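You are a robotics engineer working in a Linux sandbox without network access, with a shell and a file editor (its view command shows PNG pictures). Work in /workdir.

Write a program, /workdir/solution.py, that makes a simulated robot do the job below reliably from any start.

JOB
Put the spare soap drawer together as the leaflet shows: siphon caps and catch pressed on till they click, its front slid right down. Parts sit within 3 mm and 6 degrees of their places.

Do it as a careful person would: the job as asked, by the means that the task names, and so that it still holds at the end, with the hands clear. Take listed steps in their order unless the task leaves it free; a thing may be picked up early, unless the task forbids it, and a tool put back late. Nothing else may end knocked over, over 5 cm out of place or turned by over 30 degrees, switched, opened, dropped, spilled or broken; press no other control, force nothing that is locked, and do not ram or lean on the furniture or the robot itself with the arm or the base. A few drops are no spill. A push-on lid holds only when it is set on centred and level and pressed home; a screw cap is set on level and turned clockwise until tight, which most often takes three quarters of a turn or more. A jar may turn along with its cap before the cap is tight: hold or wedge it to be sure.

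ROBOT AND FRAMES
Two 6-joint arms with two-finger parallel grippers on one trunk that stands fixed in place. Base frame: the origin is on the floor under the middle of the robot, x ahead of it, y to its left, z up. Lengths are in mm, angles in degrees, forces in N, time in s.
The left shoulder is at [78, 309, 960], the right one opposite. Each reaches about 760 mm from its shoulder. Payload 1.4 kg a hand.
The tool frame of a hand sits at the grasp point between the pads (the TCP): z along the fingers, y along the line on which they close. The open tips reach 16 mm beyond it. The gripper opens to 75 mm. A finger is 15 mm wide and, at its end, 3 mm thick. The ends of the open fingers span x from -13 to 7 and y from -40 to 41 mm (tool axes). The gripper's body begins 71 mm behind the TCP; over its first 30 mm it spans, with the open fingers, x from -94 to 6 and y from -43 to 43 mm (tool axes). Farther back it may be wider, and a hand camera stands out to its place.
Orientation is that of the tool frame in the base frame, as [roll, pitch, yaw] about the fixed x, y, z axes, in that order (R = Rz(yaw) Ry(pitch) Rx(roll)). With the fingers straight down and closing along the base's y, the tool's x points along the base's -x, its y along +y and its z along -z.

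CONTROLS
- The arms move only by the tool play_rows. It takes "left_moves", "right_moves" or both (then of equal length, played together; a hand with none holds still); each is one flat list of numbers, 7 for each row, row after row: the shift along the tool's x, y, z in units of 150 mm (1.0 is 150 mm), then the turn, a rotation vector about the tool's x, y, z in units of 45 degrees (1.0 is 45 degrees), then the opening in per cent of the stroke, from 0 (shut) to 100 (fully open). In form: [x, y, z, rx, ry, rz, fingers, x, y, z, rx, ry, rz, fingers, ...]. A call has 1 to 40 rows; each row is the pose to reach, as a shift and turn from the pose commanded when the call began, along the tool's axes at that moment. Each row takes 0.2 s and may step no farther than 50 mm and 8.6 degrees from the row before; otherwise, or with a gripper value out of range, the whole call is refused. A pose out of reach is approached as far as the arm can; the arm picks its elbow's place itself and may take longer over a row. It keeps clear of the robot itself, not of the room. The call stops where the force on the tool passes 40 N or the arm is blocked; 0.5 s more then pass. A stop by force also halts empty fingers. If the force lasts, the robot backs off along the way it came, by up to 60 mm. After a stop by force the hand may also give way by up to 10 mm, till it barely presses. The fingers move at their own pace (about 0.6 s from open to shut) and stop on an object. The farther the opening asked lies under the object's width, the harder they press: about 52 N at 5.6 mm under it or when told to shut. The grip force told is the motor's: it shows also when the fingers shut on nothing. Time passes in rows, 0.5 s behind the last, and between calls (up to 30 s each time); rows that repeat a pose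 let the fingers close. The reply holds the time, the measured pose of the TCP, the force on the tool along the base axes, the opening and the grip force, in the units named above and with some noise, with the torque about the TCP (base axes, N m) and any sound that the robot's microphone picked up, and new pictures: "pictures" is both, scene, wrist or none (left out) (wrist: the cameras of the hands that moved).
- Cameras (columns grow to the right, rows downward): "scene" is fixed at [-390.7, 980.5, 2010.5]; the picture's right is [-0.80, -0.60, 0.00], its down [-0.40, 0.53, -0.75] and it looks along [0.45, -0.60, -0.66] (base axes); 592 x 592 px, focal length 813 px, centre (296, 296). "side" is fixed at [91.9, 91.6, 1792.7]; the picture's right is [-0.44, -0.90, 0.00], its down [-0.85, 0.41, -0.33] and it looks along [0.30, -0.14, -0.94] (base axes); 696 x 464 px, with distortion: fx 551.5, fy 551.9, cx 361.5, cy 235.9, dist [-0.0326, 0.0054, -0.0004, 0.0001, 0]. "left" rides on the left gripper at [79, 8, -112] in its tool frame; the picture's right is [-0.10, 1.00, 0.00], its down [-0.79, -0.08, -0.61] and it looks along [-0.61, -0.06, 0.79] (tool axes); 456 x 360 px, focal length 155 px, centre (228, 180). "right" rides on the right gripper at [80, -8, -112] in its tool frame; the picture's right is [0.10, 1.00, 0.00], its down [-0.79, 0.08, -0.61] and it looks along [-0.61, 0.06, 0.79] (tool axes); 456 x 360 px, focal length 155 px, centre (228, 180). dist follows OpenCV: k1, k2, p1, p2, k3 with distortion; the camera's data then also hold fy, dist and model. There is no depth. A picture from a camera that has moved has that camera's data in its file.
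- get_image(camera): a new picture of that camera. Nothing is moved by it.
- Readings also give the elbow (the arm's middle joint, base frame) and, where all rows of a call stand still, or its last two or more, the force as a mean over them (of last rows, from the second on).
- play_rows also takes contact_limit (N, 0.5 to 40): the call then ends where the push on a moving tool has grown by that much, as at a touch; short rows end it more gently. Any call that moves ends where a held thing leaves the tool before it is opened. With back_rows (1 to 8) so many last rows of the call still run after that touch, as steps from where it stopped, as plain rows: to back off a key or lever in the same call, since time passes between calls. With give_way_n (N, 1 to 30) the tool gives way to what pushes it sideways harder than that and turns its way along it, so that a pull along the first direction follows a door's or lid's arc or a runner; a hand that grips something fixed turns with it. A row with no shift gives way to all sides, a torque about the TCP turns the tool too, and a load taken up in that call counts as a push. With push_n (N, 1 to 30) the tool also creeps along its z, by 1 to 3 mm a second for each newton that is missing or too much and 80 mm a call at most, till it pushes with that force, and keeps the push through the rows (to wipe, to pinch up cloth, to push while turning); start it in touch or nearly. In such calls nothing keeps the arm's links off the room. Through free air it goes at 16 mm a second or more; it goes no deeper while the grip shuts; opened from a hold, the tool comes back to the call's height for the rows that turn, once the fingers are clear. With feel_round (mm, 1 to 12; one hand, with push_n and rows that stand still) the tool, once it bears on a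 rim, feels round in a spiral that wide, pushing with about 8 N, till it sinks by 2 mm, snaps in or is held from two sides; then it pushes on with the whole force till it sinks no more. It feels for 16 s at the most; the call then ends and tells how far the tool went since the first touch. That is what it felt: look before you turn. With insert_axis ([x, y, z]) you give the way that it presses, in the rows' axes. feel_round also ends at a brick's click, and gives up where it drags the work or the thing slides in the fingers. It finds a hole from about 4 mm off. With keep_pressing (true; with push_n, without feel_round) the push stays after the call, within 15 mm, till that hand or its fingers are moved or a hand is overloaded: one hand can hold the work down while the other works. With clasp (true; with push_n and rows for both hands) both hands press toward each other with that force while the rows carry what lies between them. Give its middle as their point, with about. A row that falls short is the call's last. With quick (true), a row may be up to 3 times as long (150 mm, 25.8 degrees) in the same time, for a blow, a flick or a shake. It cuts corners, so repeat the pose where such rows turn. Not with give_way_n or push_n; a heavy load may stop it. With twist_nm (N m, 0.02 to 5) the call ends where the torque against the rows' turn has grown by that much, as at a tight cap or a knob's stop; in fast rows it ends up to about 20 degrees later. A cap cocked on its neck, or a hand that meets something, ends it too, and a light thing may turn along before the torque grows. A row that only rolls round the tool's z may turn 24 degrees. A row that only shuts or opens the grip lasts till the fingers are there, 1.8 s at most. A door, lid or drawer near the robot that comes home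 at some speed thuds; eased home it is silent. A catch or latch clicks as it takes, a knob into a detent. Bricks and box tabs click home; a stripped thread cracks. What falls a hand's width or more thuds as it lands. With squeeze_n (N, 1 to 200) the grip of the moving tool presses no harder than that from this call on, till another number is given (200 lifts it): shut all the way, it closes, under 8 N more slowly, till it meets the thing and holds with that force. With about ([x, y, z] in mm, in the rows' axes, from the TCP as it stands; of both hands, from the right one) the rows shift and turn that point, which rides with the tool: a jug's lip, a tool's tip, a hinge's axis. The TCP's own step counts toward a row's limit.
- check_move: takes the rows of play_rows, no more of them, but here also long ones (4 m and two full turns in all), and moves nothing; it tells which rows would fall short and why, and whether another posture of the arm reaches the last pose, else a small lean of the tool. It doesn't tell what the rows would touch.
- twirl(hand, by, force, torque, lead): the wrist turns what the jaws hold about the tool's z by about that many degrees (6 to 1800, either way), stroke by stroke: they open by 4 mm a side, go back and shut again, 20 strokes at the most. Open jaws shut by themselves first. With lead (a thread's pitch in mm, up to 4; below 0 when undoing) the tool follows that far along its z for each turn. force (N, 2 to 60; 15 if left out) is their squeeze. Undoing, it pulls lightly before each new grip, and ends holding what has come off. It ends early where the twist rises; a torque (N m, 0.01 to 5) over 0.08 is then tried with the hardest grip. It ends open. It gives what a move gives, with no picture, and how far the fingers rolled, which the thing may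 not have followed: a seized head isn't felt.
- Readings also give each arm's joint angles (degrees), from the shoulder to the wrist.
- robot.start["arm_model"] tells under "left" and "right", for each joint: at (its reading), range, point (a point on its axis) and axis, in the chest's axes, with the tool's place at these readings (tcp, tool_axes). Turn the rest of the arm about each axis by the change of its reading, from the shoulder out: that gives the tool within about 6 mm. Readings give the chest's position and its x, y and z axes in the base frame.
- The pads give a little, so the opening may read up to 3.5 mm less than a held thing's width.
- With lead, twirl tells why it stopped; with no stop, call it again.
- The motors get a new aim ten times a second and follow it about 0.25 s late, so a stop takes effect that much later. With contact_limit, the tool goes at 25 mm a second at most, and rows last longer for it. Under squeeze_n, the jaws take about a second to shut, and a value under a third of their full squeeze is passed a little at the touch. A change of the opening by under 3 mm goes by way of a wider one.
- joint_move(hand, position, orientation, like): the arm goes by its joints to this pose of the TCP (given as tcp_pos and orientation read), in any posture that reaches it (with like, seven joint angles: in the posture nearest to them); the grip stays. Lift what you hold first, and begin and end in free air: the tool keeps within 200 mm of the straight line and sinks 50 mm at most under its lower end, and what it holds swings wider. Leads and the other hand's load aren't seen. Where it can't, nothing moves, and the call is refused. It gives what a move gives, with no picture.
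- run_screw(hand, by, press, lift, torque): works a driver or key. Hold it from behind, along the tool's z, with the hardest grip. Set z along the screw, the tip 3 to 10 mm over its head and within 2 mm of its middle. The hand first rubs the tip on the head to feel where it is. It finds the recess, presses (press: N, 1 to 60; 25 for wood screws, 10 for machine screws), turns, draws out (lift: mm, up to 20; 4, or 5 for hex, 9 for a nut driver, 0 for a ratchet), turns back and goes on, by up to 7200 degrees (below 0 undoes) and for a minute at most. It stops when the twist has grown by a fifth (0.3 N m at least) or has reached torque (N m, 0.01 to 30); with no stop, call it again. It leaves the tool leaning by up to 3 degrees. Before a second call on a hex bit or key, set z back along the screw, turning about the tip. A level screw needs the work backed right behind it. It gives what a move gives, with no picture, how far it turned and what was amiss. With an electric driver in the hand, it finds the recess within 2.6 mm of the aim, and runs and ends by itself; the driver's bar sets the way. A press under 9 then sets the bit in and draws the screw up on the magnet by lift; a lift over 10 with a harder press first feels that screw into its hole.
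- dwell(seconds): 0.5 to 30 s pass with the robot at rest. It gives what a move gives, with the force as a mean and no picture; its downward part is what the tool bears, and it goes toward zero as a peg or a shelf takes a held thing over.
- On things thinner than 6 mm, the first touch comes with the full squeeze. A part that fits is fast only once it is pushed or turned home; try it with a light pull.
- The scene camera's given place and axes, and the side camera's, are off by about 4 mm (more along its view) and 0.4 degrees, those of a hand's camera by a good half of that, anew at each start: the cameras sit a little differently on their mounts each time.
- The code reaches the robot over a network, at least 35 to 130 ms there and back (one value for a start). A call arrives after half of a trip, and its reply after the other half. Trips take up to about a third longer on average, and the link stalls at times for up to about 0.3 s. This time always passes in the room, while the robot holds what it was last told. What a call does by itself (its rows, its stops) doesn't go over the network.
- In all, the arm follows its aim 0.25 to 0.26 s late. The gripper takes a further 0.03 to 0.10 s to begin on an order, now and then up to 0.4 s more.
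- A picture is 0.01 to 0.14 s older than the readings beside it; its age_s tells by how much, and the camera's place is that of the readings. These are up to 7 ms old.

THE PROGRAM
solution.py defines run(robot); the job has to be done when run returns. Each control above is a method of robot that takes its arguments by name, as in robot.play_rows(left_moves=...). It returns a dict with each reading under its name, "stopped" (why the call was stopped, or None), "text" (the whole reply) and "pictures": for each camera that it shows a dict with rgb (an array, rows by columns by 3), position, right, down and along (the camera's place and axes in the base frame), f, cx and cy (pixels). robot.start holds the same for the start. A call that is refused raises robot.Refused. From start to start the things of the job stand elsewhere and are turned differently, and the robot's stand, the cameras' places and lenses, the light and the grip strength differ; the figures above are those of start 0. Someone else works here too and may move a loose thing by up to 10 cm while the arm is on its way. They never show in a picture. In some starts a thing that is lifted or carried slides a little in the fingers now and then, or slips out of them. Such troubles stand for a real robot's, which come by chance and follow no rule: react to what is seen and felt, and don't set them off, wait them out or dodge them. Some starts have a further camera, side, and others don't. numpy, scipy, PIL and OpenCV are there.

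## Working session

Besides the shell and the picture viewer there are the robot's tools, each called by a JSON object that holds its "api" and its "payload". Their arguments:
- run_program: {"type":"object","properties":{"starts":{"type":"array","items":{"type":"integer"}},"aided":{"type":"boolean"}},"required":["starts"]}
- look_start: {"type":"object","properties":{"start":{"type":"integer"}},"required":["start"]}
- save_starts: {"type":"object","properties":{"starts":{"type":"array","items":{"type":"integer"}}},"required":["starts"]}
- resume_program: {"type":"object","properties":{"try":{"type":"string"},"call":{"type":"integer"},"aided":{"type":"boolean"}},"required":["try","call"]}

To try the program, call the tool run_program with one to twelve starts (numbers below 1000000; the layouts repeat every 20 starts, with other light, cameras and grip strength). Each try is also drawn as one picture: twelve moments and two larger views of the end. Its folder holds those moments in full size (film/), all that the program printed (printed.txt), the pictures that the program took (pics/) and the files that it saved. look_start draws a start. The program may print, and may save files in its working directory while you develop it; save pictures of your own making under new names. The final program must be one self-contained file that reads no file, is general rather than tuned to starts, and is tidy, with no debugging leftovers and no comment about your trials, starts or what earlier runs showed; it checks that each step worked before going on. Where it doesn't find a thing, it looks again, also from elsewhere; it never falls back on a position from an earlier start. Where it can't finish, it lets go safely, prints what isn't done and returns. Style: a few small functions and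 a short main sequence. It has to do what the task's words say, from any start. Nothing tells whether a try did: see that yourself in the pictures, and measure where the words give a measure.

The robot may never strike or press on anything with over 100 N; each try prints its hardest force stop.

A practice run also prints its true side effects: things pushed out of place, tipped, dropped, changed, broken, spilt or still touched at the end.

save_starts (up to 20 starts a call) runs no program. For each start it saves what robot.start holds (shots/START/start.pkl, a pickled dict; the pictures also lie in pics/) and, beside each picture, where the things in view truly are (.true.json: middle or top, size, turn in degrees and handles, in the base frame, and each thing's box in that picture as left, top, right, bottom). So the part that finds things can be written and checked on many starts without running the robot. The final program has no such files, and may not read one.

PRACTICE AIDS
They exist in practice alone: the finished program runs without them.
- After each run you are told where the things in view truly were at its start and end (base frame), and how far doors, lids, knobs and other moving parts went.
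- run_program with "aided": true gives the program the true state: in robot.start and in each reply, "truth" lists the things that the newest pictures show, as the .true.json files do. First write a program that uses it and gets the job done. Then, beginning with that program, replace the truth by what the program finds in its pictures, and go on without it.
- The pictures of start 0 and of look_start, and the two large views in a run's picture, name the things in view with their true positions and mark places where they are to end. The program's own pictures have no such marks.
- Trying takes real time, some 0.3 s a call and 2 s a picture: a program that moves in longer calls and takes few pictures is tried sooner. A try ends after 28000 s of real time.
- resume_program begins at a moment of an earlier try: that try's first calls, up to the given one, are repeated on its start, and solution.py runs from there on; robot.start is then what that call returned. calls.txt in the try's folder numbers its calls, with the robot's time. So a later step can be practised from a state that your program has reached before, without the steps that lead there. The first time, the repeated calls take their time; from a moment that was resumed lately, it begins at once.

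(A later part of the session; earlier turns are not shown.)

View /workdir/v/a.png

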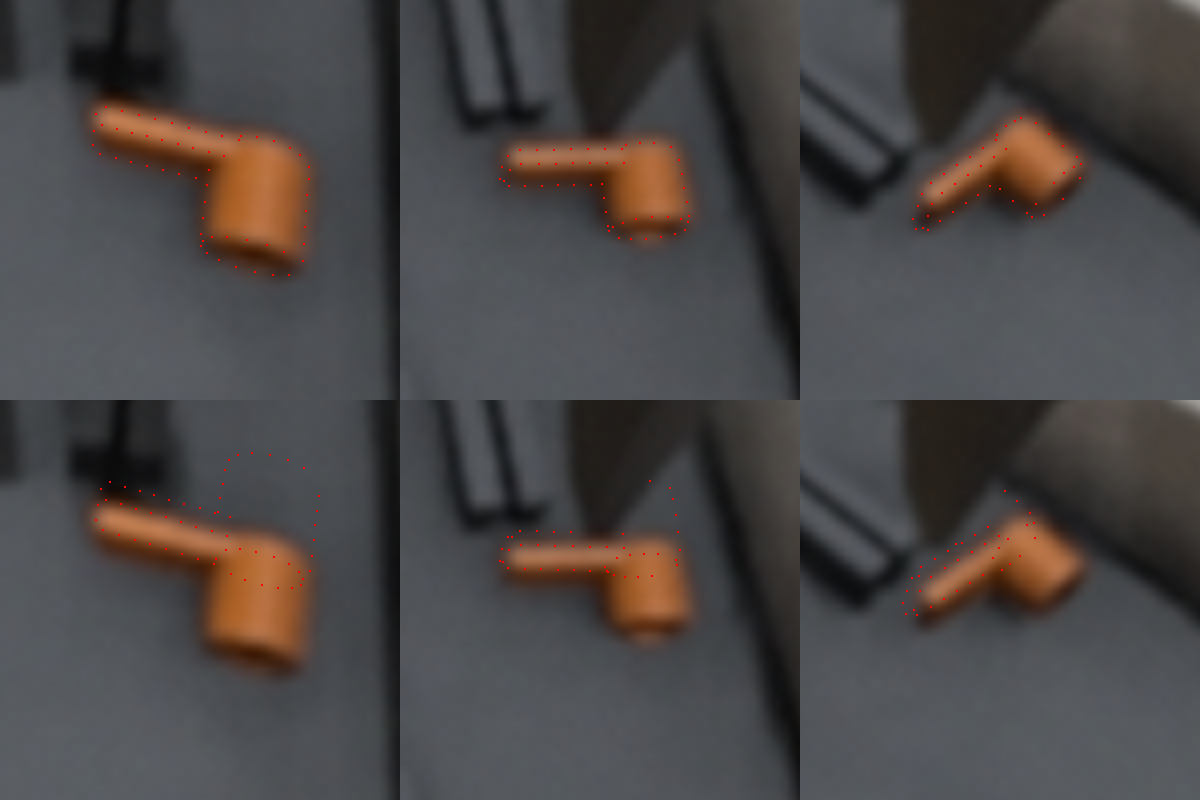

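```bash
cd /workdir; ls; ls src dev | head -150; wc -l src/*.py
```

```text
__pycache__
dev
pics
runs
shots
solution.py
src
src_015
src_017
src_019
src_028
src_029
src_old
start0
v
dev:
D.pkl
D68.pkl
D70.pkl
R.npy
V10.pkl
ba.py
ba1.pkl
base0.py
base1.py
catchviews.pkl
common.py
drop.py
e1.py
e2.py
e3.py
e4.py
e5.py
e6.py
e7.py
e8.py
ed.py
f1.txt
f2.txt
flip_cover.pkl
flip_front.pkl
flip_front0.pkl
flip_front1.pkl
grips0.pkl
grips1.pkl
h.py
kin.py
lg.py
lock9.pkl
m1.py
mk.sh
mkres.py
model.py
pl.py
pre.py
refits.pkl
seq.pkl
sf.py
solution_017.py
t1.py
t10.py
t100.py
t101.py
t102.py
t103.py
t104.py
t105.py
t106.py
t107.py
t108.py
t109.py
t11.py
t110.py
t111.py
t112.py
t113.py
t114.py
t115.py
t12.py
t13.py
t14.py
t15.py
t16.py
t17.py
t18.py
t19.py
t2.py
t20.py
t21.py
t22.py
t23.py
t24.py
t25.py
t26.py
t27.py
t3.py
t30.py
t31.py
t32.py
t33.py
t34.py
t35.py
t36.py
t37.py
t38.py
t39.py
t4.py
t40.py
t41.py
t42.py
t43.py
t44.py
t45.py
t46.py
t47.py
t48.py
t49.py
t5.py
t50.py
t51.py
t52.py
t53.py
t54.py
t55.py
t56.py
t57.py
t58.py
t59.py
t6.py
t60.py
t61.py
t62.py
t63.py
t64.py
t65.py
t66.py
t67.py
t68.py
t69.py
t7.py
t70.py
t71.py
t72.py
t73.py
t74.py
t75.py
t76.py
t77.py
t78.py
t79.py
t8.py
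t80.py
t9.py
t90.py
t91.py
t92.py
t93.py
t94.py
t95.py
t96.py
t97.py
t98.py
t99.py
vis.py
vw.py
  127 src/a_geometry.py
  171 src/b_models.py
  174 src/c_vision.py
  223 src/c_zfind.py
   35 src/d_chain.py
  201 src/e_arm.py
  138 src/f_plan.py
  292 src/g_steps.py
 1361 total
```

```bash
cd /workdir; cat src/c_zfind.py; cat dev/t109.py
```

```text
# ---------------------------------------------------------------- finding

def tone(rgb):
    """Two measures of hue and one of brightness, each in units of its usual scatter."""
    return np.log(np.float32(rgb) + 4) @ np.float32([[12, 0, 0], [-12, -12, 4], [0, 12, 0]])


def likeness(tones, *colours):
    """From 0 to 1: how surely each tone is one of these colours rather than another of the palette."""
    distance = np.stack([((tones - shade) ** 2).sum(-1) for shade in tone(PALETTE)])
    weight = np.exp(0.5 * (distance.min(0) - distance))
    return weight[[PALETTE.index(colour) for colour in colours]].sum(0) / weight.sum(0)


@functools.lru_cache(3)
def balanced_tones(view):
    """The tones of a picture with its colour cast taken out, by the wood of the bench."""
    tones = tone(view.smooth)
    wood = np.r_[tones[likeness(tones, WOOD) > 0.5], [tone(WOOD)]]
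    return tones - np.median(wood, 0) + tone(WOOD)


def stands_out(views, part):
    """The share of the part's visible surface that looks more like it than like what would be seen behind it."""
    votes = [np.ones(10)]
    for view in views:
        pixels = np.mgrid[0:view.size[0]:2, 0:view.size[1]:2].T.reshape(-1, 2)
        pixels = pixels[view.cast(pixels + 0.5, [part])[1] > 0]
        own, behind = (tone(view.cast(pixels + 0.5, scene)[2]) for scene in
                       (view.scene, [body for body in view.scene if body is not part]))
        seen, way = balanced_tones(view)[pixels[:, 1], pixels[:, 0]] - behind, own - behind
        votes.append(((seen * way).sum(1) > 0.3 * (way * way).sum(1))[norm(way, axis=1) > 2])
    return np.concatenate(votes).mean()


class Clues:
    """How much each pixel of a view speaks for a thing of this colour; what the scene explains says nothing."""

    def __init__(self, view, colour):
        self.view, tones = view, balanced_tones(view)
        own, possible = likeness(tones, colour), likeness(tones, *(GREYS if colour in GREYS else [colour]))
        grid = np.mgrid[1:view.size[0]:2, 1:view.size[1]:2].T
        label, _, expected = (x.reshape(*grid.shape[:2], -1) for x in view.cast(grid.reshape(-1, 2), view.scene))
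        alike = (likeness(tone(expected), colour) > 0.5) | (expected == BLACK).all(2)
        outline = cv2.morphologyEx(np.float32(label % 9973), cv2.MORPH_GRADIENT, np.ones((2, 2))) > 0
        self.shown, unknown = (1 - cv2.dilate(cv2.resize(np.float32(mask), view.size), np.ones((3, 3)))
                               for mask in (alike, outline))
        self.faces = np.array([0.3 * own + 0.4 * (possible - 1), own - 0.4]) * self.shown
        self.telling, self.possible = self.shown * unknown, possible
        slopes = np.array([norm(np.cos(angle) * view.slopes[0] + np.sin(angle) * view.slopes[1], axis=2)
                           for angle in np.arange(8) * np.pi / 8], np.float32)
        top = slopes.max(0) + 1e-3
        strength = top ** 2 / (top ** 2 + (1 + view.smooth.mean(2) / 18) ** 2)
        self.sharp = (slopes / top) ** 8 * strength * cv2.dilate(possible, np.ones((5, 5))) * self.telling
        self.lure = (self.sharp.max(0) * cv2.dilate(own + 0.05, np.ones((5, 5)))).astype(float) ** 2 + 1e-9

    def coloured(self, points):
        """The share of these points that have the colour, where nothing else explains it."""
        pixels = np.float32(self.view.project(points))[None]
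        return cv2.remap(self.possible * self.shown, pixels, None, cv2.INTER_NEAREST).mean()

    def propose(self, sketch, rests):
        """Slides each resting pose along till one of its edges lies on a promising pixel."""
        view, n = self.view, len(rests)
        row, column = np.divmod(rng.choice(self.lure.size, n, p=self.lure.ravel() / self.lure.sum()), view.size[0])
        rays = view.rays(np.c_[column, row] + 0.5) @ view.T[:3, :3].T
        points = (rests[:, :3] @ np.c_[rng.choice(sketch.points, n), np.ones(n)][..., None])[..., 0] - view.T[:3, 3]
        return pose(rays * points[:, 2:] / np.minimum(rays[:, 2:], -0.2) - points) @ rests

    def judge(self, sketch, poses, blur):
        """For each pose, how much of the colour and of the edges it explains, give or take blur pixels."""
        view, local = self.view, np.float32(inv(self.view.T) @ poses)

        def seen(image, layer, points):
            pixels = view.f * points[:, :2] / np.maximum(points[:, 2:], 20) + view.centre[:, None]
            u, v = np.clip(pixels, 0, view.size[:, None] - 1).astype(int).transpose(1, 0, 2)
            return image[layer, v, u] * (u > 0) * (v > 0) * (u < view.size[0] - 1) * (v < view.size[1] - 1)

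        points, spans, left, right, spots, normals = (local[:, :3, :3] @ np.float32(vectors.T) for vectors in (
            sketch.points, sketch.spans, sketch.left, sketch.right, sketch.spots, sketch.normals))
        points, spots = points + local[:, :3, 3:], spots + local[:, :3, 3:]
        left, right = (left * points).sum(1) < 0, (right * points).sum(1) < 0
        du, dv = (view.f * (spans - spans[:, 2:] * points / points[:, 2:]) / points[:, 2:]).transpose(1, 0, 2)[:2]
        length = np.hypot(du, dv) * ((left != right) | (left & sketch.creased))
        area = sketch.area * np.maximum(-(normals * spots).sum(1), 0) * view.f ** 2 / np.maximum(spots[:, 2], 20) ** 3
        edges = np.array([cv2.GaussianBlur(cv2.dilate(layer, np.ones((2 * blur - 1,) * 2)), (0, 0), blur / 2)
                          for layer in self.sharp]) - 0.15 * self.telling
        direction, lit = np.rint(np.arctan2(du, -dv) * 8 / np.pi) % 8, poses[:, 2, :3] @ sketch.normals.T > 0.7
        on_edges, on_faces = seen(edges, direction.astype(int), points), seen(self.faces, lit.astype(int), spots)
        return (length * on_edges + area * on_faces / 6).sum(1)


class Sketch:
    """A thin sample of the edges and faces of solids, by which thousands of poses are judged at once."""

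    def __init__(self, solids, count=150):
        edges, faces = [], []
        for solid in solids:
            edges += [[*solid.corners[[a, b]], *solid.planes[[i, j], :3],
                       [solid.faces[i] != solid.faces[j] or solid.planes[[i, j], 2].max() == 1] * 3]
                      for a, b, i, j in solid.edges]
            hull = ConvexHull(solid.corners)
            faces += [[*solid.corners[k], plane[:3]] for k, plane in zip(hull.simplices, hull.equations)]
        edges, faces = np.array(edges), np.array(faces)
        lengths = norm(edges[:, 1] - edges[:, 0], axis=1)
        areas = norm(np.cross(faces[:, 1] - faces[:, 0], faces[:, 2] - faces[:, 0]), axis=1) / 2
        edges, faces = (x[np.searchsorted(size.cumsum(), (np.arange(count) + 0.5) / count * size.sum())]
                        for x, size in ((edges, lengths), (faces, areas)))
        spans = edges[:, 1] - edges[:, 0]
        self.points = edges[:, 0] + rng.random((count, 1)) * spans
        self.spans = spans / norm(spans, axis=1, keepdims=True) * lengths.sum() / count
        self.left, self.right, self.creased = edges[:, 2], edges[:, 3], edges[:, 4, 0] > 0
        self.spots = (rng.dirichlet((1, 1, 1), count)[..., None] * faces[:, :3]).sum(1)
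        self.normals, self.area = faces[:, 3], areas.sum() / count


def guesses(clues, body, rests, allowed):
    """A few distinct poses that explain the clues well. They are bred from these resting poses."""
    sketch = Sketch(body.solids)
    scale = np.repeat([1, 40 / norm(sketch.points, axis=1).max()], 3) * [2, 2, 0.7, 0.7, 0.7, 3]

    def judge(poses, blur):
        return sum(clue.judge(sketch, poses, blur) for clue in clues) - 1e6 * ~allowed(poses[:, :3, 3])

    poses = np.concatenate([clue.propose(sketch, rests) for clue in clues])
    poses = poses[allowed(poses[:, :3, 3])]
    if len(poses) < 40:
        return []
    poses = poses[np.argsort(-judge(poses, 5))[:40]]
    for blur in (5, 5, 4, 4, 3, 3, 2, 2, 1, 1, 1):
        steps = rng.normal(size=(40, 40, 6)) * rng.random((40, 40, 1)) * scale * blur
        steps[:, 0] = 0
        brood = pose(turn=steps[..., 3:].reshape(-1, 3)).reshape(40, 40, 4, 4) @ poses[:, None]
        brood[..., :3, 3] = poses[:, None, :3, 3] + steps[..., :3]
        scores = judge(brood.reshape(-1, 4, 4), blur).reshape(40, 40)
        poses = brood[np.arange(40), scores.argmax(1)]
    distinct = []
    for T in poses[np.argsort(-scores.max(1))]:
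        new = all(body.apart(T, other) > 7 for other in distinct)
        if new and max(clue.coloured(apply(T, sketch.spots)) for clue in clues) > 0.5:
            distinct.append(T)
    return distinct[:6]


def best_fit(views, body, poses, spread=LOOSE, spacing=1.5):
    """Fits the body from each of these poses and leaves it at the best. Gives the share of its edges that fit."""
    results = [(-np.inf, 0, None)]
    for body.T in list(poses):
        (share,), (merit,), _ = fit(views, [body], {body: spread}, spacing)
        phantom = isinstance(body, Part) and stands_out(views, body) < 0.4
        results.append((-1e6, 0, body.T) if phantom or not share else (merit, share, body.T))
    _, share, body.T = max(results, key=lambda result: result[0])
    return share


UPENDED, SIDEWAYS, STANDING_UP = range(3)


def posture(T):
    return np.digitize(T[..., 2, 2], (-0.6, 0.9))


def attitudes(body, kind, count):
    """Random ways for a body to rest at height 0 in a kind of posture; the broader a side, the likelier."""
    if kind == STANDING_UP:
        return np.eye(4)[None]
    hull = ConvexHull(body.corners)
    sides = np.array([pose((0, 0, -plane[3]), Rotation.align_vectors([0, 0, -1], plane[:3])[0].as_rotvec(degrees=True))
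                      for plane in hull.equations])
    a, b, c = body.corners[hull.simplices.T]
    areas = norm(np.cross(b - a, c - a), axis=1) * (posture(sides) == kind)
    return rng.choice(sides, count, p=areas / areas.sum())


def way_round(views, part):
    """Tries the part as it was found and half turned, and leaves it the way that suits the single pictures better.

    Gives the share of its edges that fit, and how near the other way came, from 0 to 1."""
    half_turn, ways = pose((part.corners.min(0) + part.corners.max(0)) * (1, 1, 0), (0, 0, 180)), []
    for start in (part.T, part.T @ half_turn):
        share, merit, T = best_fit(views, part, [start]), 1, part.T
        for view in views * bool(share):
            part.T = T
            merit += max(0, fit([view], [part], {part: LOOSE / 9}).merits[0])
        ways.append((merit, share, T))
    (rival, _, _), (merit, share, part.T) = sorted(ways, key=lambda way: way[0])
    return share, rival / merit * (len(part.twins) == 1)


def find(views, part, scene, attempt):
    """Looks for a part near the cameras: standing and, if it may have fallen, lying. Its pose is None on failure."""
    board, middle, n = scene.board.T, np.mean([view.T[:2, 3] for view in views], 0) + (60, 0), 5000

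    def allowed(places):
        on_bench = (abs(places - board[:3, 3] - (-25, 0, 30)) < (205, 500, 50)).all(1)
        return on_bench & (norm(places[:, :2] - middle, axis=1) < 320)

    clues, poses = [Clues(view, part.colour) for view in views], scene.slots(part) * bool(part.failed)
    for kind in [STANDING_UP] + [SIDEWAYS, UPENDED] * bool(attempt or part.failed):
        levels, yaws = board[2, 3] + rng.choice([-10, 0, 0], n), rng.uniform(0, 360, n)
        rests = pose(np.outer(levels, (0, 0, 1)), np.outer(yaws, (0, 0, 1))) @ attitudes(part, kind, n)
        poses += guesses(clues, part, rests, allowed)
    share, unsure = way_round(views, part) if best_fit(views, part, poses) else (0, 1)
    if share > 0.5 and unsure < 0.8 + 0.1 * attempt:
        come_to_rest(views, part, scene, share)
    else:
        part.T = None
    debug("find", None, views[-1], part=part, share=share, n=len(poses), unsure=unsure)  #DEV


def come_to_rest(views, part, scene, share):
    """Takes a part to sit in a slot or to stand level if that fits about as well as the pose that was found."""
    found, (seat, *holders) = part.T, scene.slots(part)
    x, y, _ = found[:3, 3] - scene.board.T[:3, 3]
    level = raised(upright(found), scene.board.T[2, 3] + level_at(x, y) - found[2, 3])
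    part.seated = not part.clicks and part.apart(found, seat) < 3
    places = [(seat, FIXED, 4, 0.15), *((holder, FIXED, 10, 0.4) for holder in holders), (level, STANDING, 12, 0.15)]
    for place, part.doubt, within, loss in places:
        if part.apart(found, place) < within and best_fit(views, part, [place], 4 * part.doubt) > share - loss:
            return
    part.T, part.doubt = found, LOOSE
from vw import *
from lg import f
from t107 import things,TN,TC,origin
def setup(run,s,i):
    L=log(run,s);e=L[i];idx=[j for j in range(i,0,-1) if L[j]['kind']=='look'][:3][::-1]
    sc=Scene();P=L[idx[-1]]['poses'];sc.begin(P[0][1]);sc.drawer.T=P[1][1]
    for p,(n,T) in zip(sc.parts,P[2:9]): p.T=T
    views=[]
    for j in idx:
        a=L[j];H=a['poses'][-1][1]
        hand=[Body(finger_solids(a['width'],1 if a['side']=='right' else -1),H),Body(palm_solids(a['width']),H)]
        views.append(View(dict(rgb=a['rgb'],f=a['f'],cx=a['centre'][0],cy=a['centre'][1]),a['cam'],sc.bodies+hand+[sc.surroundings]))
    part=next(p for p in sc.parts if p.name==e['part']);part.T=None
    return L,sc,views,part
if __name__=='__main__':
  _bf=best_fit
  def best_fit(views,body,poses,spread=LOOSE,spacing=1.5):
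    poses=list(poses)
    for T in poses:
        body.T=T;r=fit(views,[body],{body:spread},spacing);print('   ',f(T[:3,3]),f(T[:3,2],2),'->',f(body.T[:3,3]),f(body.T[:3,2],2),f(r.shares,2),f(r.merits),'%.2f'%stands_out(views,body))
    s=_bf(views,body,poses,spread,spacing);print('  best',s,f(body.T[:3,2],2));return s
  import h;h.best_fit=best_fit
  for i in (989,1011,1411):
    L,sc,views,part=setup(29,6013,i);part.failed=[1];print(i,things(L[i]).get('release catch'))
    find(views,part,sc,0)
```

```bash
cd /workdir; cat src/a_geometry.py src/b_models.py
```

```text
"""Puts the spare soap drawer together.

The hand cameras match solid models of the work to their pictures. That tells where the parts are,
how a part sits in the fingers, and how far each arm truly is from where its motors read it.
Lengths are in mm, angles in degrees, poses are 4 x 4 matrices in the base frame.
"""
import functools
import itertools
from collections import namedtuple
from contextlib import suppress

import cv2
import numpy as np
from scipy.linalg import block_diag
from scipy.ndimage import gaussian_filter1d
from scipy.spatial import ConvexHull
from scipy.spatial.distance import cdist
from scipy.spatial.transform import Rotation

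inv, norm = np.linalg.inv, np.linalg.norm
rng = np.random.default_rng(0)


# ---------------------------------------------------------------- geometry

def pose(position=(0, 0, 0), turn=(0, 0, 0)):
    """Pose from a position and a rotation vector, or a stack of poses from stacks of them."""
    position, turn = np.broadcast_arrays(position, turn)
    T = np.zeros(turn.shape[:-1] + (4, 4))
    T[..., :3, :3] = Rotation.from_rotvec(np.array(turn, float), degrees=True).as_matrix()
    T[..., :3, 3], T[..., 3, 3] = position, 1
    return T


def turn_of(T):
    return Rotation.from_matrix(T[..., :3, :3]).as_rotvec(degrees=True)


def apply(T, points):
    return np.asarray(points, float) @ T[:3, :3].T + T[:3, 3]


def raised(T, height):
    return pose((0, 0, height)) @ T


def upright(T):
    """T with z straight up and its y still pointing the same way on the level."""
    return pose(T[:3, 3], (0, 0, np.degrees(np.arctan2(-T[0, 1], T[1, 1]))))


def nudged(T, step):
    """T shifted by step[:3] and turned about its own origin by step[3:], in outer axes."""
    return pose(T[:3, 3] + step[:3], step[3:]) @ pose(-T[:3, 3]) @ T


def change(T0, T1):
    """The step that nudges T0 into T1."""
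    return np.concatenate([(T1 - T0)[..., :3, 3], turn_of(T1 @ inv(T0))], -1)


def nudge_of(T, point):
    """Matrix that turns a small move of T in its own axes into a nudge of a point that rides with it."""
    M = block_diag(T[:3, :3], T[:3, :3])
    M[:3, 3:] = np.radians(np.cross(T[:3, :3].T, point - T[:3, 3]).T)
    return M


def doubt(*spreads):
    """Covariance from standard deviations."""
    return np.diag(np.square(spreads, dtype=float))


class Solid:
    """Convex piece of a model. The sides of a rounded one count as one face; upward faces look brighter by lit."""

    def __init__(self, corners, colour, rounded=False, lit=0):
        self.corners, self.colour, self.lit = np.array(corners, float), np.array(colour), lit
        hull = ConvexHull(self.corners)
        self.planes, face = np.unique(hull.equations.round(4) + 0.0, axis=0, return_inverse=True)
        self.faces = np.array([hash((rounded and abs(p[2]) < 0.9) or tuple(p)) ^ hash(colour) for p in self.planes])
        self.faces[rounded & (abs(self.planes[:, 2]) < 0.9)] ^= hash(tuple(self.corners.flat))
        self.edges = np.array([[*np.delete(hull.simplices[i], k), face[i], face[j]]
                               for i, others in enumerate(hull.neighbors)
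                               for k, j in enumerate(others) if face[i] < face[j]])


def box(xs, ys, zs, colour, lit=0):
    return Solid(list(itertools.product(xs, ys, zs)), colour, lit=lit)


def rod(x, y, radius, zs, colour, bevel=0):
    rings = (radius, zs[0]), (radius, zs[1] - bevel), (radius - bevel, zs[1])
    return Solid([(x + r * np.cos(a), y + r * np.sin(a), z) for a in np.arange(16) * np.pi / 8 for r, z in rings],
                 colour, True)


def slab(half_x, half_y, radius, zs, colour):
    """Flat piece with round corners."""
    return Solid([(i * (half_x - radius * (1 - np.cos(a))), j * (half_y - radius * (1 - np.sin(a))), z)
                  for i in (-1, 1) for j in (-1, 1) for a in np.linspace(0, np.pi / 2, 5) for z in zs], colour, True)


class Body:
    """Solids that move as one, with their pose T (None while it is unknown)."""

    def __init__(self, solids, T=None):
        self.solids, self.T = solids, T
        self.corners = np.concatenate([solid.corners for solid in solids])
        self.planes = np.concatenate([solid.planes for solid in solids])
        self.first_planes = np.cumsum([0] + [len(solid.planes) for solid in solids[:-1]])

    def clearance(self, points):
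        """How far each point is from the body at least; below 0 inside."""
        planes = self.planes @ inv(self.T)
        return np.maximum.reduceat(planes[:, :3] @ points.T + planes[:, 3:], self.first_planes).min(0)

    def apart(self, T0, T1):
        """How far two poses of the body differ at its worst corner. A turn that looks the same counts as none."""
        return cdist(apply(T0, self.corners), apply(T1, self.corners)).min(0).max()


def wire(solids, spacing):
    """Points along the edges of solids."""
    ends = np.concatenate([solid.corners[solid.edges[:, :2]] for solid in solids])
    points = np.concatenate([np.linspace(a, b, int(norm(b - a) / spacing) + 2) for a, b in ends])
    return np.unique(points.round(1), axis=0)

# ---------------------------------------------------------------- models

WOOD, WHITE, SLATE, BLACK = (180, 160, 126), (165, 165, 157), (85, 90, 92), (40, 40, 40)
GREEN, BLUE, ORANGE, SILVER = (60, 115, 73), (52, 95, 138), (220, 150, 104), (135, 143, 147)
GREYS = [SLATE, SILVER, BLACK]
PALETTE = [WOOD, GREEN, BLUE, ORANGE] + GREYS


def board_solids():
    """The work board with its holders. Its origin is the middle of its top."""
    holders = [box((20.4, 79.6), (y + s * 1.85, y + s * 10), (-1, 18), SLATE) for y in (200, 275) for s in (-1, 1)]
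    return [slab(110, 320, 15, (-7.4, 0), SLATE)] + holders


def stand_solids():
    """The low stands of the caps and the catch, in the board's frame."""
    return [rod(x, y, radius, (-1, 9), SLATE) for x, y, radius in ((5, -200, 15.5), (70, -200, 15.5), (-70, -194.5, 4))]


def surrounding_solids():
    """The bench and the room that the leaflet may take, in the board's frame."""
    return [box((-200, 600), (-520, 520), (-50, -10), WOOD), box((178, 400), (-300, 300), (-10, 280), WHITE)]


def level_at(x, y):
    """The height of the board or the bench at a place, all in the board's frame."""
    return np.where((abs(x) < 110) & (abs(y) < 320), 0, -10)


def drawer_solids():
    """The bare drawer, its front toward -y."""
    wide, long, high = (-64.7, 64.7), (-120, 139.7), (2.7, 55.9)
    walls = [((-64.7, -62.25), long), ((62.25, 64.7), long), ((8.7, 11.35), long), (wide, (-120, -117.5)),
             (wide, (137.2, 139.7)), ((10, 64.7), (8.6, 11.25)), ((-74, 74), (-123.1, -120.3))]
    solids = [box(xs, ys, high, WHITE, 30) for xs, ys in walls] + [box(wide, long, (2.7, 5.3), WHITE)]
    solids += [rod(36.8, 123.9, 9.15, (4, 55.6), WHITE), rod(36.8, 123.9, 3.55, (55, 64.5), WHITE)]
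    for y, colour in ((60, GREEN), (-25, BLUE)):
        solids += [rod(36.7, y, 5, (4, 41.2), WHITE), rod(36.7, y, 2.45, (40, 41.25), BLACK),
                   rod(36.7, y, 11.1, (4, 7.9), colour)]
    for y, s, xs in itertools.product((-20, 100), (-1, 1), ((-63, -57), (3.5, 10))):
        funnel = [(x, y + s * a, z) for x in xs for a, z in ((2.25, 47.6), (5.5, 47.6), (3.9, 54.4), (5.2, 54.4))]
        solids += [box(xs, (y + s * 2.25, y + s * 5.5), (4, 47.6), WHITE), Solid(funnel, WHITE, lit=30)]
    return solids + [box((-38, -15), (y - 2.4, y + 2.4), (4, 5.4), SLATE) for y in (-74.8, -65.2)]


def finger_solids(width, mirror):
    """The fingers at an opening, in the tool frame."""
    solids = []
    for s in (-1, 1):
        knee_back, base_back = (11.05, 22) if s == mirror else (9.95, 22.4)
        tip = [(-5.4, 0.16, 16), (5.7, 0.16, 16), (5.7, 2.7, 16), (-5.4, 2.7, 16)]
        knee = [(-21.2, 0.1, -3.3), (0.55, 0.1, -3.3), (0.55, knee_back, -3.3), (-21.2, 2.1, -3.3)]
        base = [(-70, 5.1, -52), (8, 2.75, -52), (8, base_back, -52), (-70, 7.1, -52)]
        solids += [Solid([(x, s * (width / 2 + y), z) for x, y, z in end + knee], BLACK) for end in (tip, base)]
    for solid in solids:
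        solid.faces[:] = 1
    return solids


def palm_solids(width):
    """The gripper's body and the fingers' carriages, generously."""
    carriages = [box((-94, 10), (s * (width / 2 + 2), s * 72), (-71, -48), BLACK) for s in (-1, 1)]
    return [box((-94, 10), (-72, 72), (-200, -66), BLACK)] + carriages


PLINTH = [box((-200, 166), (-433, 433), (805, 866), BLACK)]   # the robot's own, in the base frame


@functools.cache
def hand_points(width):
    """Points on the hand and its camera in the tool frame, and the room that each one needs."""
    fingers = wire(finger_solids(width, 1), 4)
    profile = (8, -115), (8, -150), (76, -143), (110, -117), (96, -99)
    camera = Solid([(x, y, z) for x, z in profile for y in (-26, 26)], BLACK)
    body = wire([box((-94, 8), (-50, 50), (-180, -71), BLACK), camera,
                 box((-75, 8), (-width / 2 - 23, width / 2 + 23), (-71, -52), BLACK)], 10)
    points = np.r_[fingers, body]
    return points, np.interp(-points[:, 2], (-16, 60), (1.8, 6))


def cap_solids(colour):
    bell, stem = rod(0, 0, 9.65, (0.5, 37), colour), rod(0, 0, 5.9, (36, 69.2), colour, 2)
    return [bell, rod(0, 0, 7.9, (36, 37.05), BLACK), stem]


def catch_solids():
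    return [rod(0, 0, 9.15, (0, 18), ORANGE, 0.9), box((0, 31.5), (-7.9, 7.9), (13.3, 16.7), ORANGE)]


def plate_solids(colour):
    return [box((-34.4, 34.4), (-1.5, 1.5), (0, 53.7), colour), box((-15.9, 15.9), (-1.5, 1.5), (50, 74.3), colour)]


def cover_solids():
    holes = [rod(x, y, 6.7, (4, 4.85), SLATE) for x, y in ((-29.3, 0), (46, 12), (46, -12))]
    plate, tab = box((-61.8, 61.8), (-24.55, 24.55), (3, 4.8), BLUE), box((-7.3, 21.6), (-2.45, 2.45), (4, 27.8), BLUE)
    return [plate, tab] + holes


def front_solids():
    panel = Solid([(x, y, z) for a, b in ((0, 3), (0.9, 0.9), (3, 0)) for x in (a - 3.7, 12 - a)
                   for y in (a - 81.4, 81.4 - a) for z in (b, 78.8 - b)], SLATE, lit=75)
    panel.faces[:] = abs(panel.planes[:, 1]) > 0.9
    panel.faces += 7
    rails = [box((-11.4, -3), (s * 67.8, s * 80.6), (0, 60.4), SLATE, 75) for s in (-1, 1)]
    crossbar = box((-11.4, -3), (-80.6, 80.6), (55.6, 60.4), SLATE, 75)
    return [panel, *rails, crossbar, box((10, 12.05), (-45, 45), (15.5, 36.9), SLATE, 40)]


LOOSE, STANDING, FIXED = doubt(4, 4, 3, 3, 3, 3), doubt(3, 3, 0.3, 0.3, 0.3, 4), doubt(1, 0.3, 0.3, 0.3, 0.3, 0.3)


class Grasp:
    """The tool's pose in a part's frame, how wide the part is there, and how unwelcome the hold is."""

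    def __init__(self, T, width, cost):
        self.T, self.width, self.cost = T, width, cost


def grasps_for(grips, twins):
    """Tool poses, at many leans and depths, for grips given as (point, direction of closing, width, cost)."""
    return [Grasp(pose(point, (0, 0, yaw - 90 + flip)) @ pose(turn=(0, pitch, 0)) @ pose((4.2 - 0.3 * z, 0, -z)),
                  width, cost + z / 5)
            for point, yaw, width, cost in grips for flip in (0, 180)[:1 + (twins % 2)]
            for pitch in range(0, 360, 8) for z in (4, 8, 12)]


class Part(Body):
    """A loose part, its origin in the middle of its foot.

    seat: its place in the drawer's frame; stroke: from how far above that it slides in;
    grips, rescues: where it is held, and where else once it has fallen; twins: in how many turns it looks the same;
    push: the force that sends it home; leeway: how far over its seat it has passed all that it could catch on,
    or None if a click tells that; holder: its slot in the board's frame; stands: whether it can do without one."""

    def __init__(self, name, solids, colour, seat, stroke, grips,
                 rescues=(), twins=1, push=10, leeway=None, holder=None, stands=True):
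        super().__init__(solids)
        self.name, self.colour, self.seat, self.stroke = name, colour, seat, stroke
        self.push, self.leeway, self.clicks, self.holder, self.stands = push, leeway, leeway is None, holder, stands
        self.doubt, self.seated, self.failed = FIXED, False, []
        self.twins = pose(turn=np.outer(np.arange(twins) * 360 / twins, (0, 0, 1)))
        self.grasps, self.rescues = grasps_for(grips, twins), grasps_for(rescues, twins)

    @property
    def fallen(self):
        return bool(self.T[2, 2] < 0.9)

    @property
    def low(self):
        return bool(self.fallen or self.corners[:, 2].max() < 20)


def make_parts():
    """The parts in the order of the leaflet."""
    forward = 0, 0, -90
    cap = dict(stroke=35, grips=[((0, 0, 58), 90, 11.5, 0)], twins=24, push=22)
    plate = dict(stroke=51, grips=[((0, 0, 67), 90, 3, 0)], twins=2, leeway=14, stands=False)
    return [
        Part("green cap", cap_solids(GREEN), GREEN, pose((36.7, 60, 7)), holder=pose((5, -200, 0)), **cap),
        Part("blue cap", cap_solids(BLUE), BLUE, pose((36.7, -25, 7)), holder=pose((70, -200, 0)), **cap),
        Part("cover", cover_solids(), BLUE, pose((36.75, -54.35, 46), forward), stroke=30, leeway=2,
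             grips=[((7.1, 0, 20), 90, 4.9, 0), ((7.1, 0, 20), 0, 29.3, 1)]),
        Part("comb", plate_solids(BLACK), BLACK, pose((-26.8, 100, 4.2)), holder=pose((50, 275, 0)), **plate),
        Part("flap", plate_solids(SLATE), SLATE, pose((-26.8, -20, 4.2)), holder=pose((50, 200, 0)), **plate),
        Part("catch", catch_solids(), ORANGE, pose((36.8, 123.9, 55.6), forward), stroke=9, push=15,
             grips=[((0, 0, 14.5), 90, 18.2, 0), ((11.2, 0, 14.5), 0, 40.6, 7)]),
        Part("front", front_solids(), SILVER, pose((0, -128.3, 0.9), forward), stroke=55.5, push=13, leeway=12,
             grips=[((4.15, 0, 71), 0, 15.8, 0)], rescues=[((-13.2, y, 36), 90, 12.8, 8) for y in (-74.2, 74.2)])]
```

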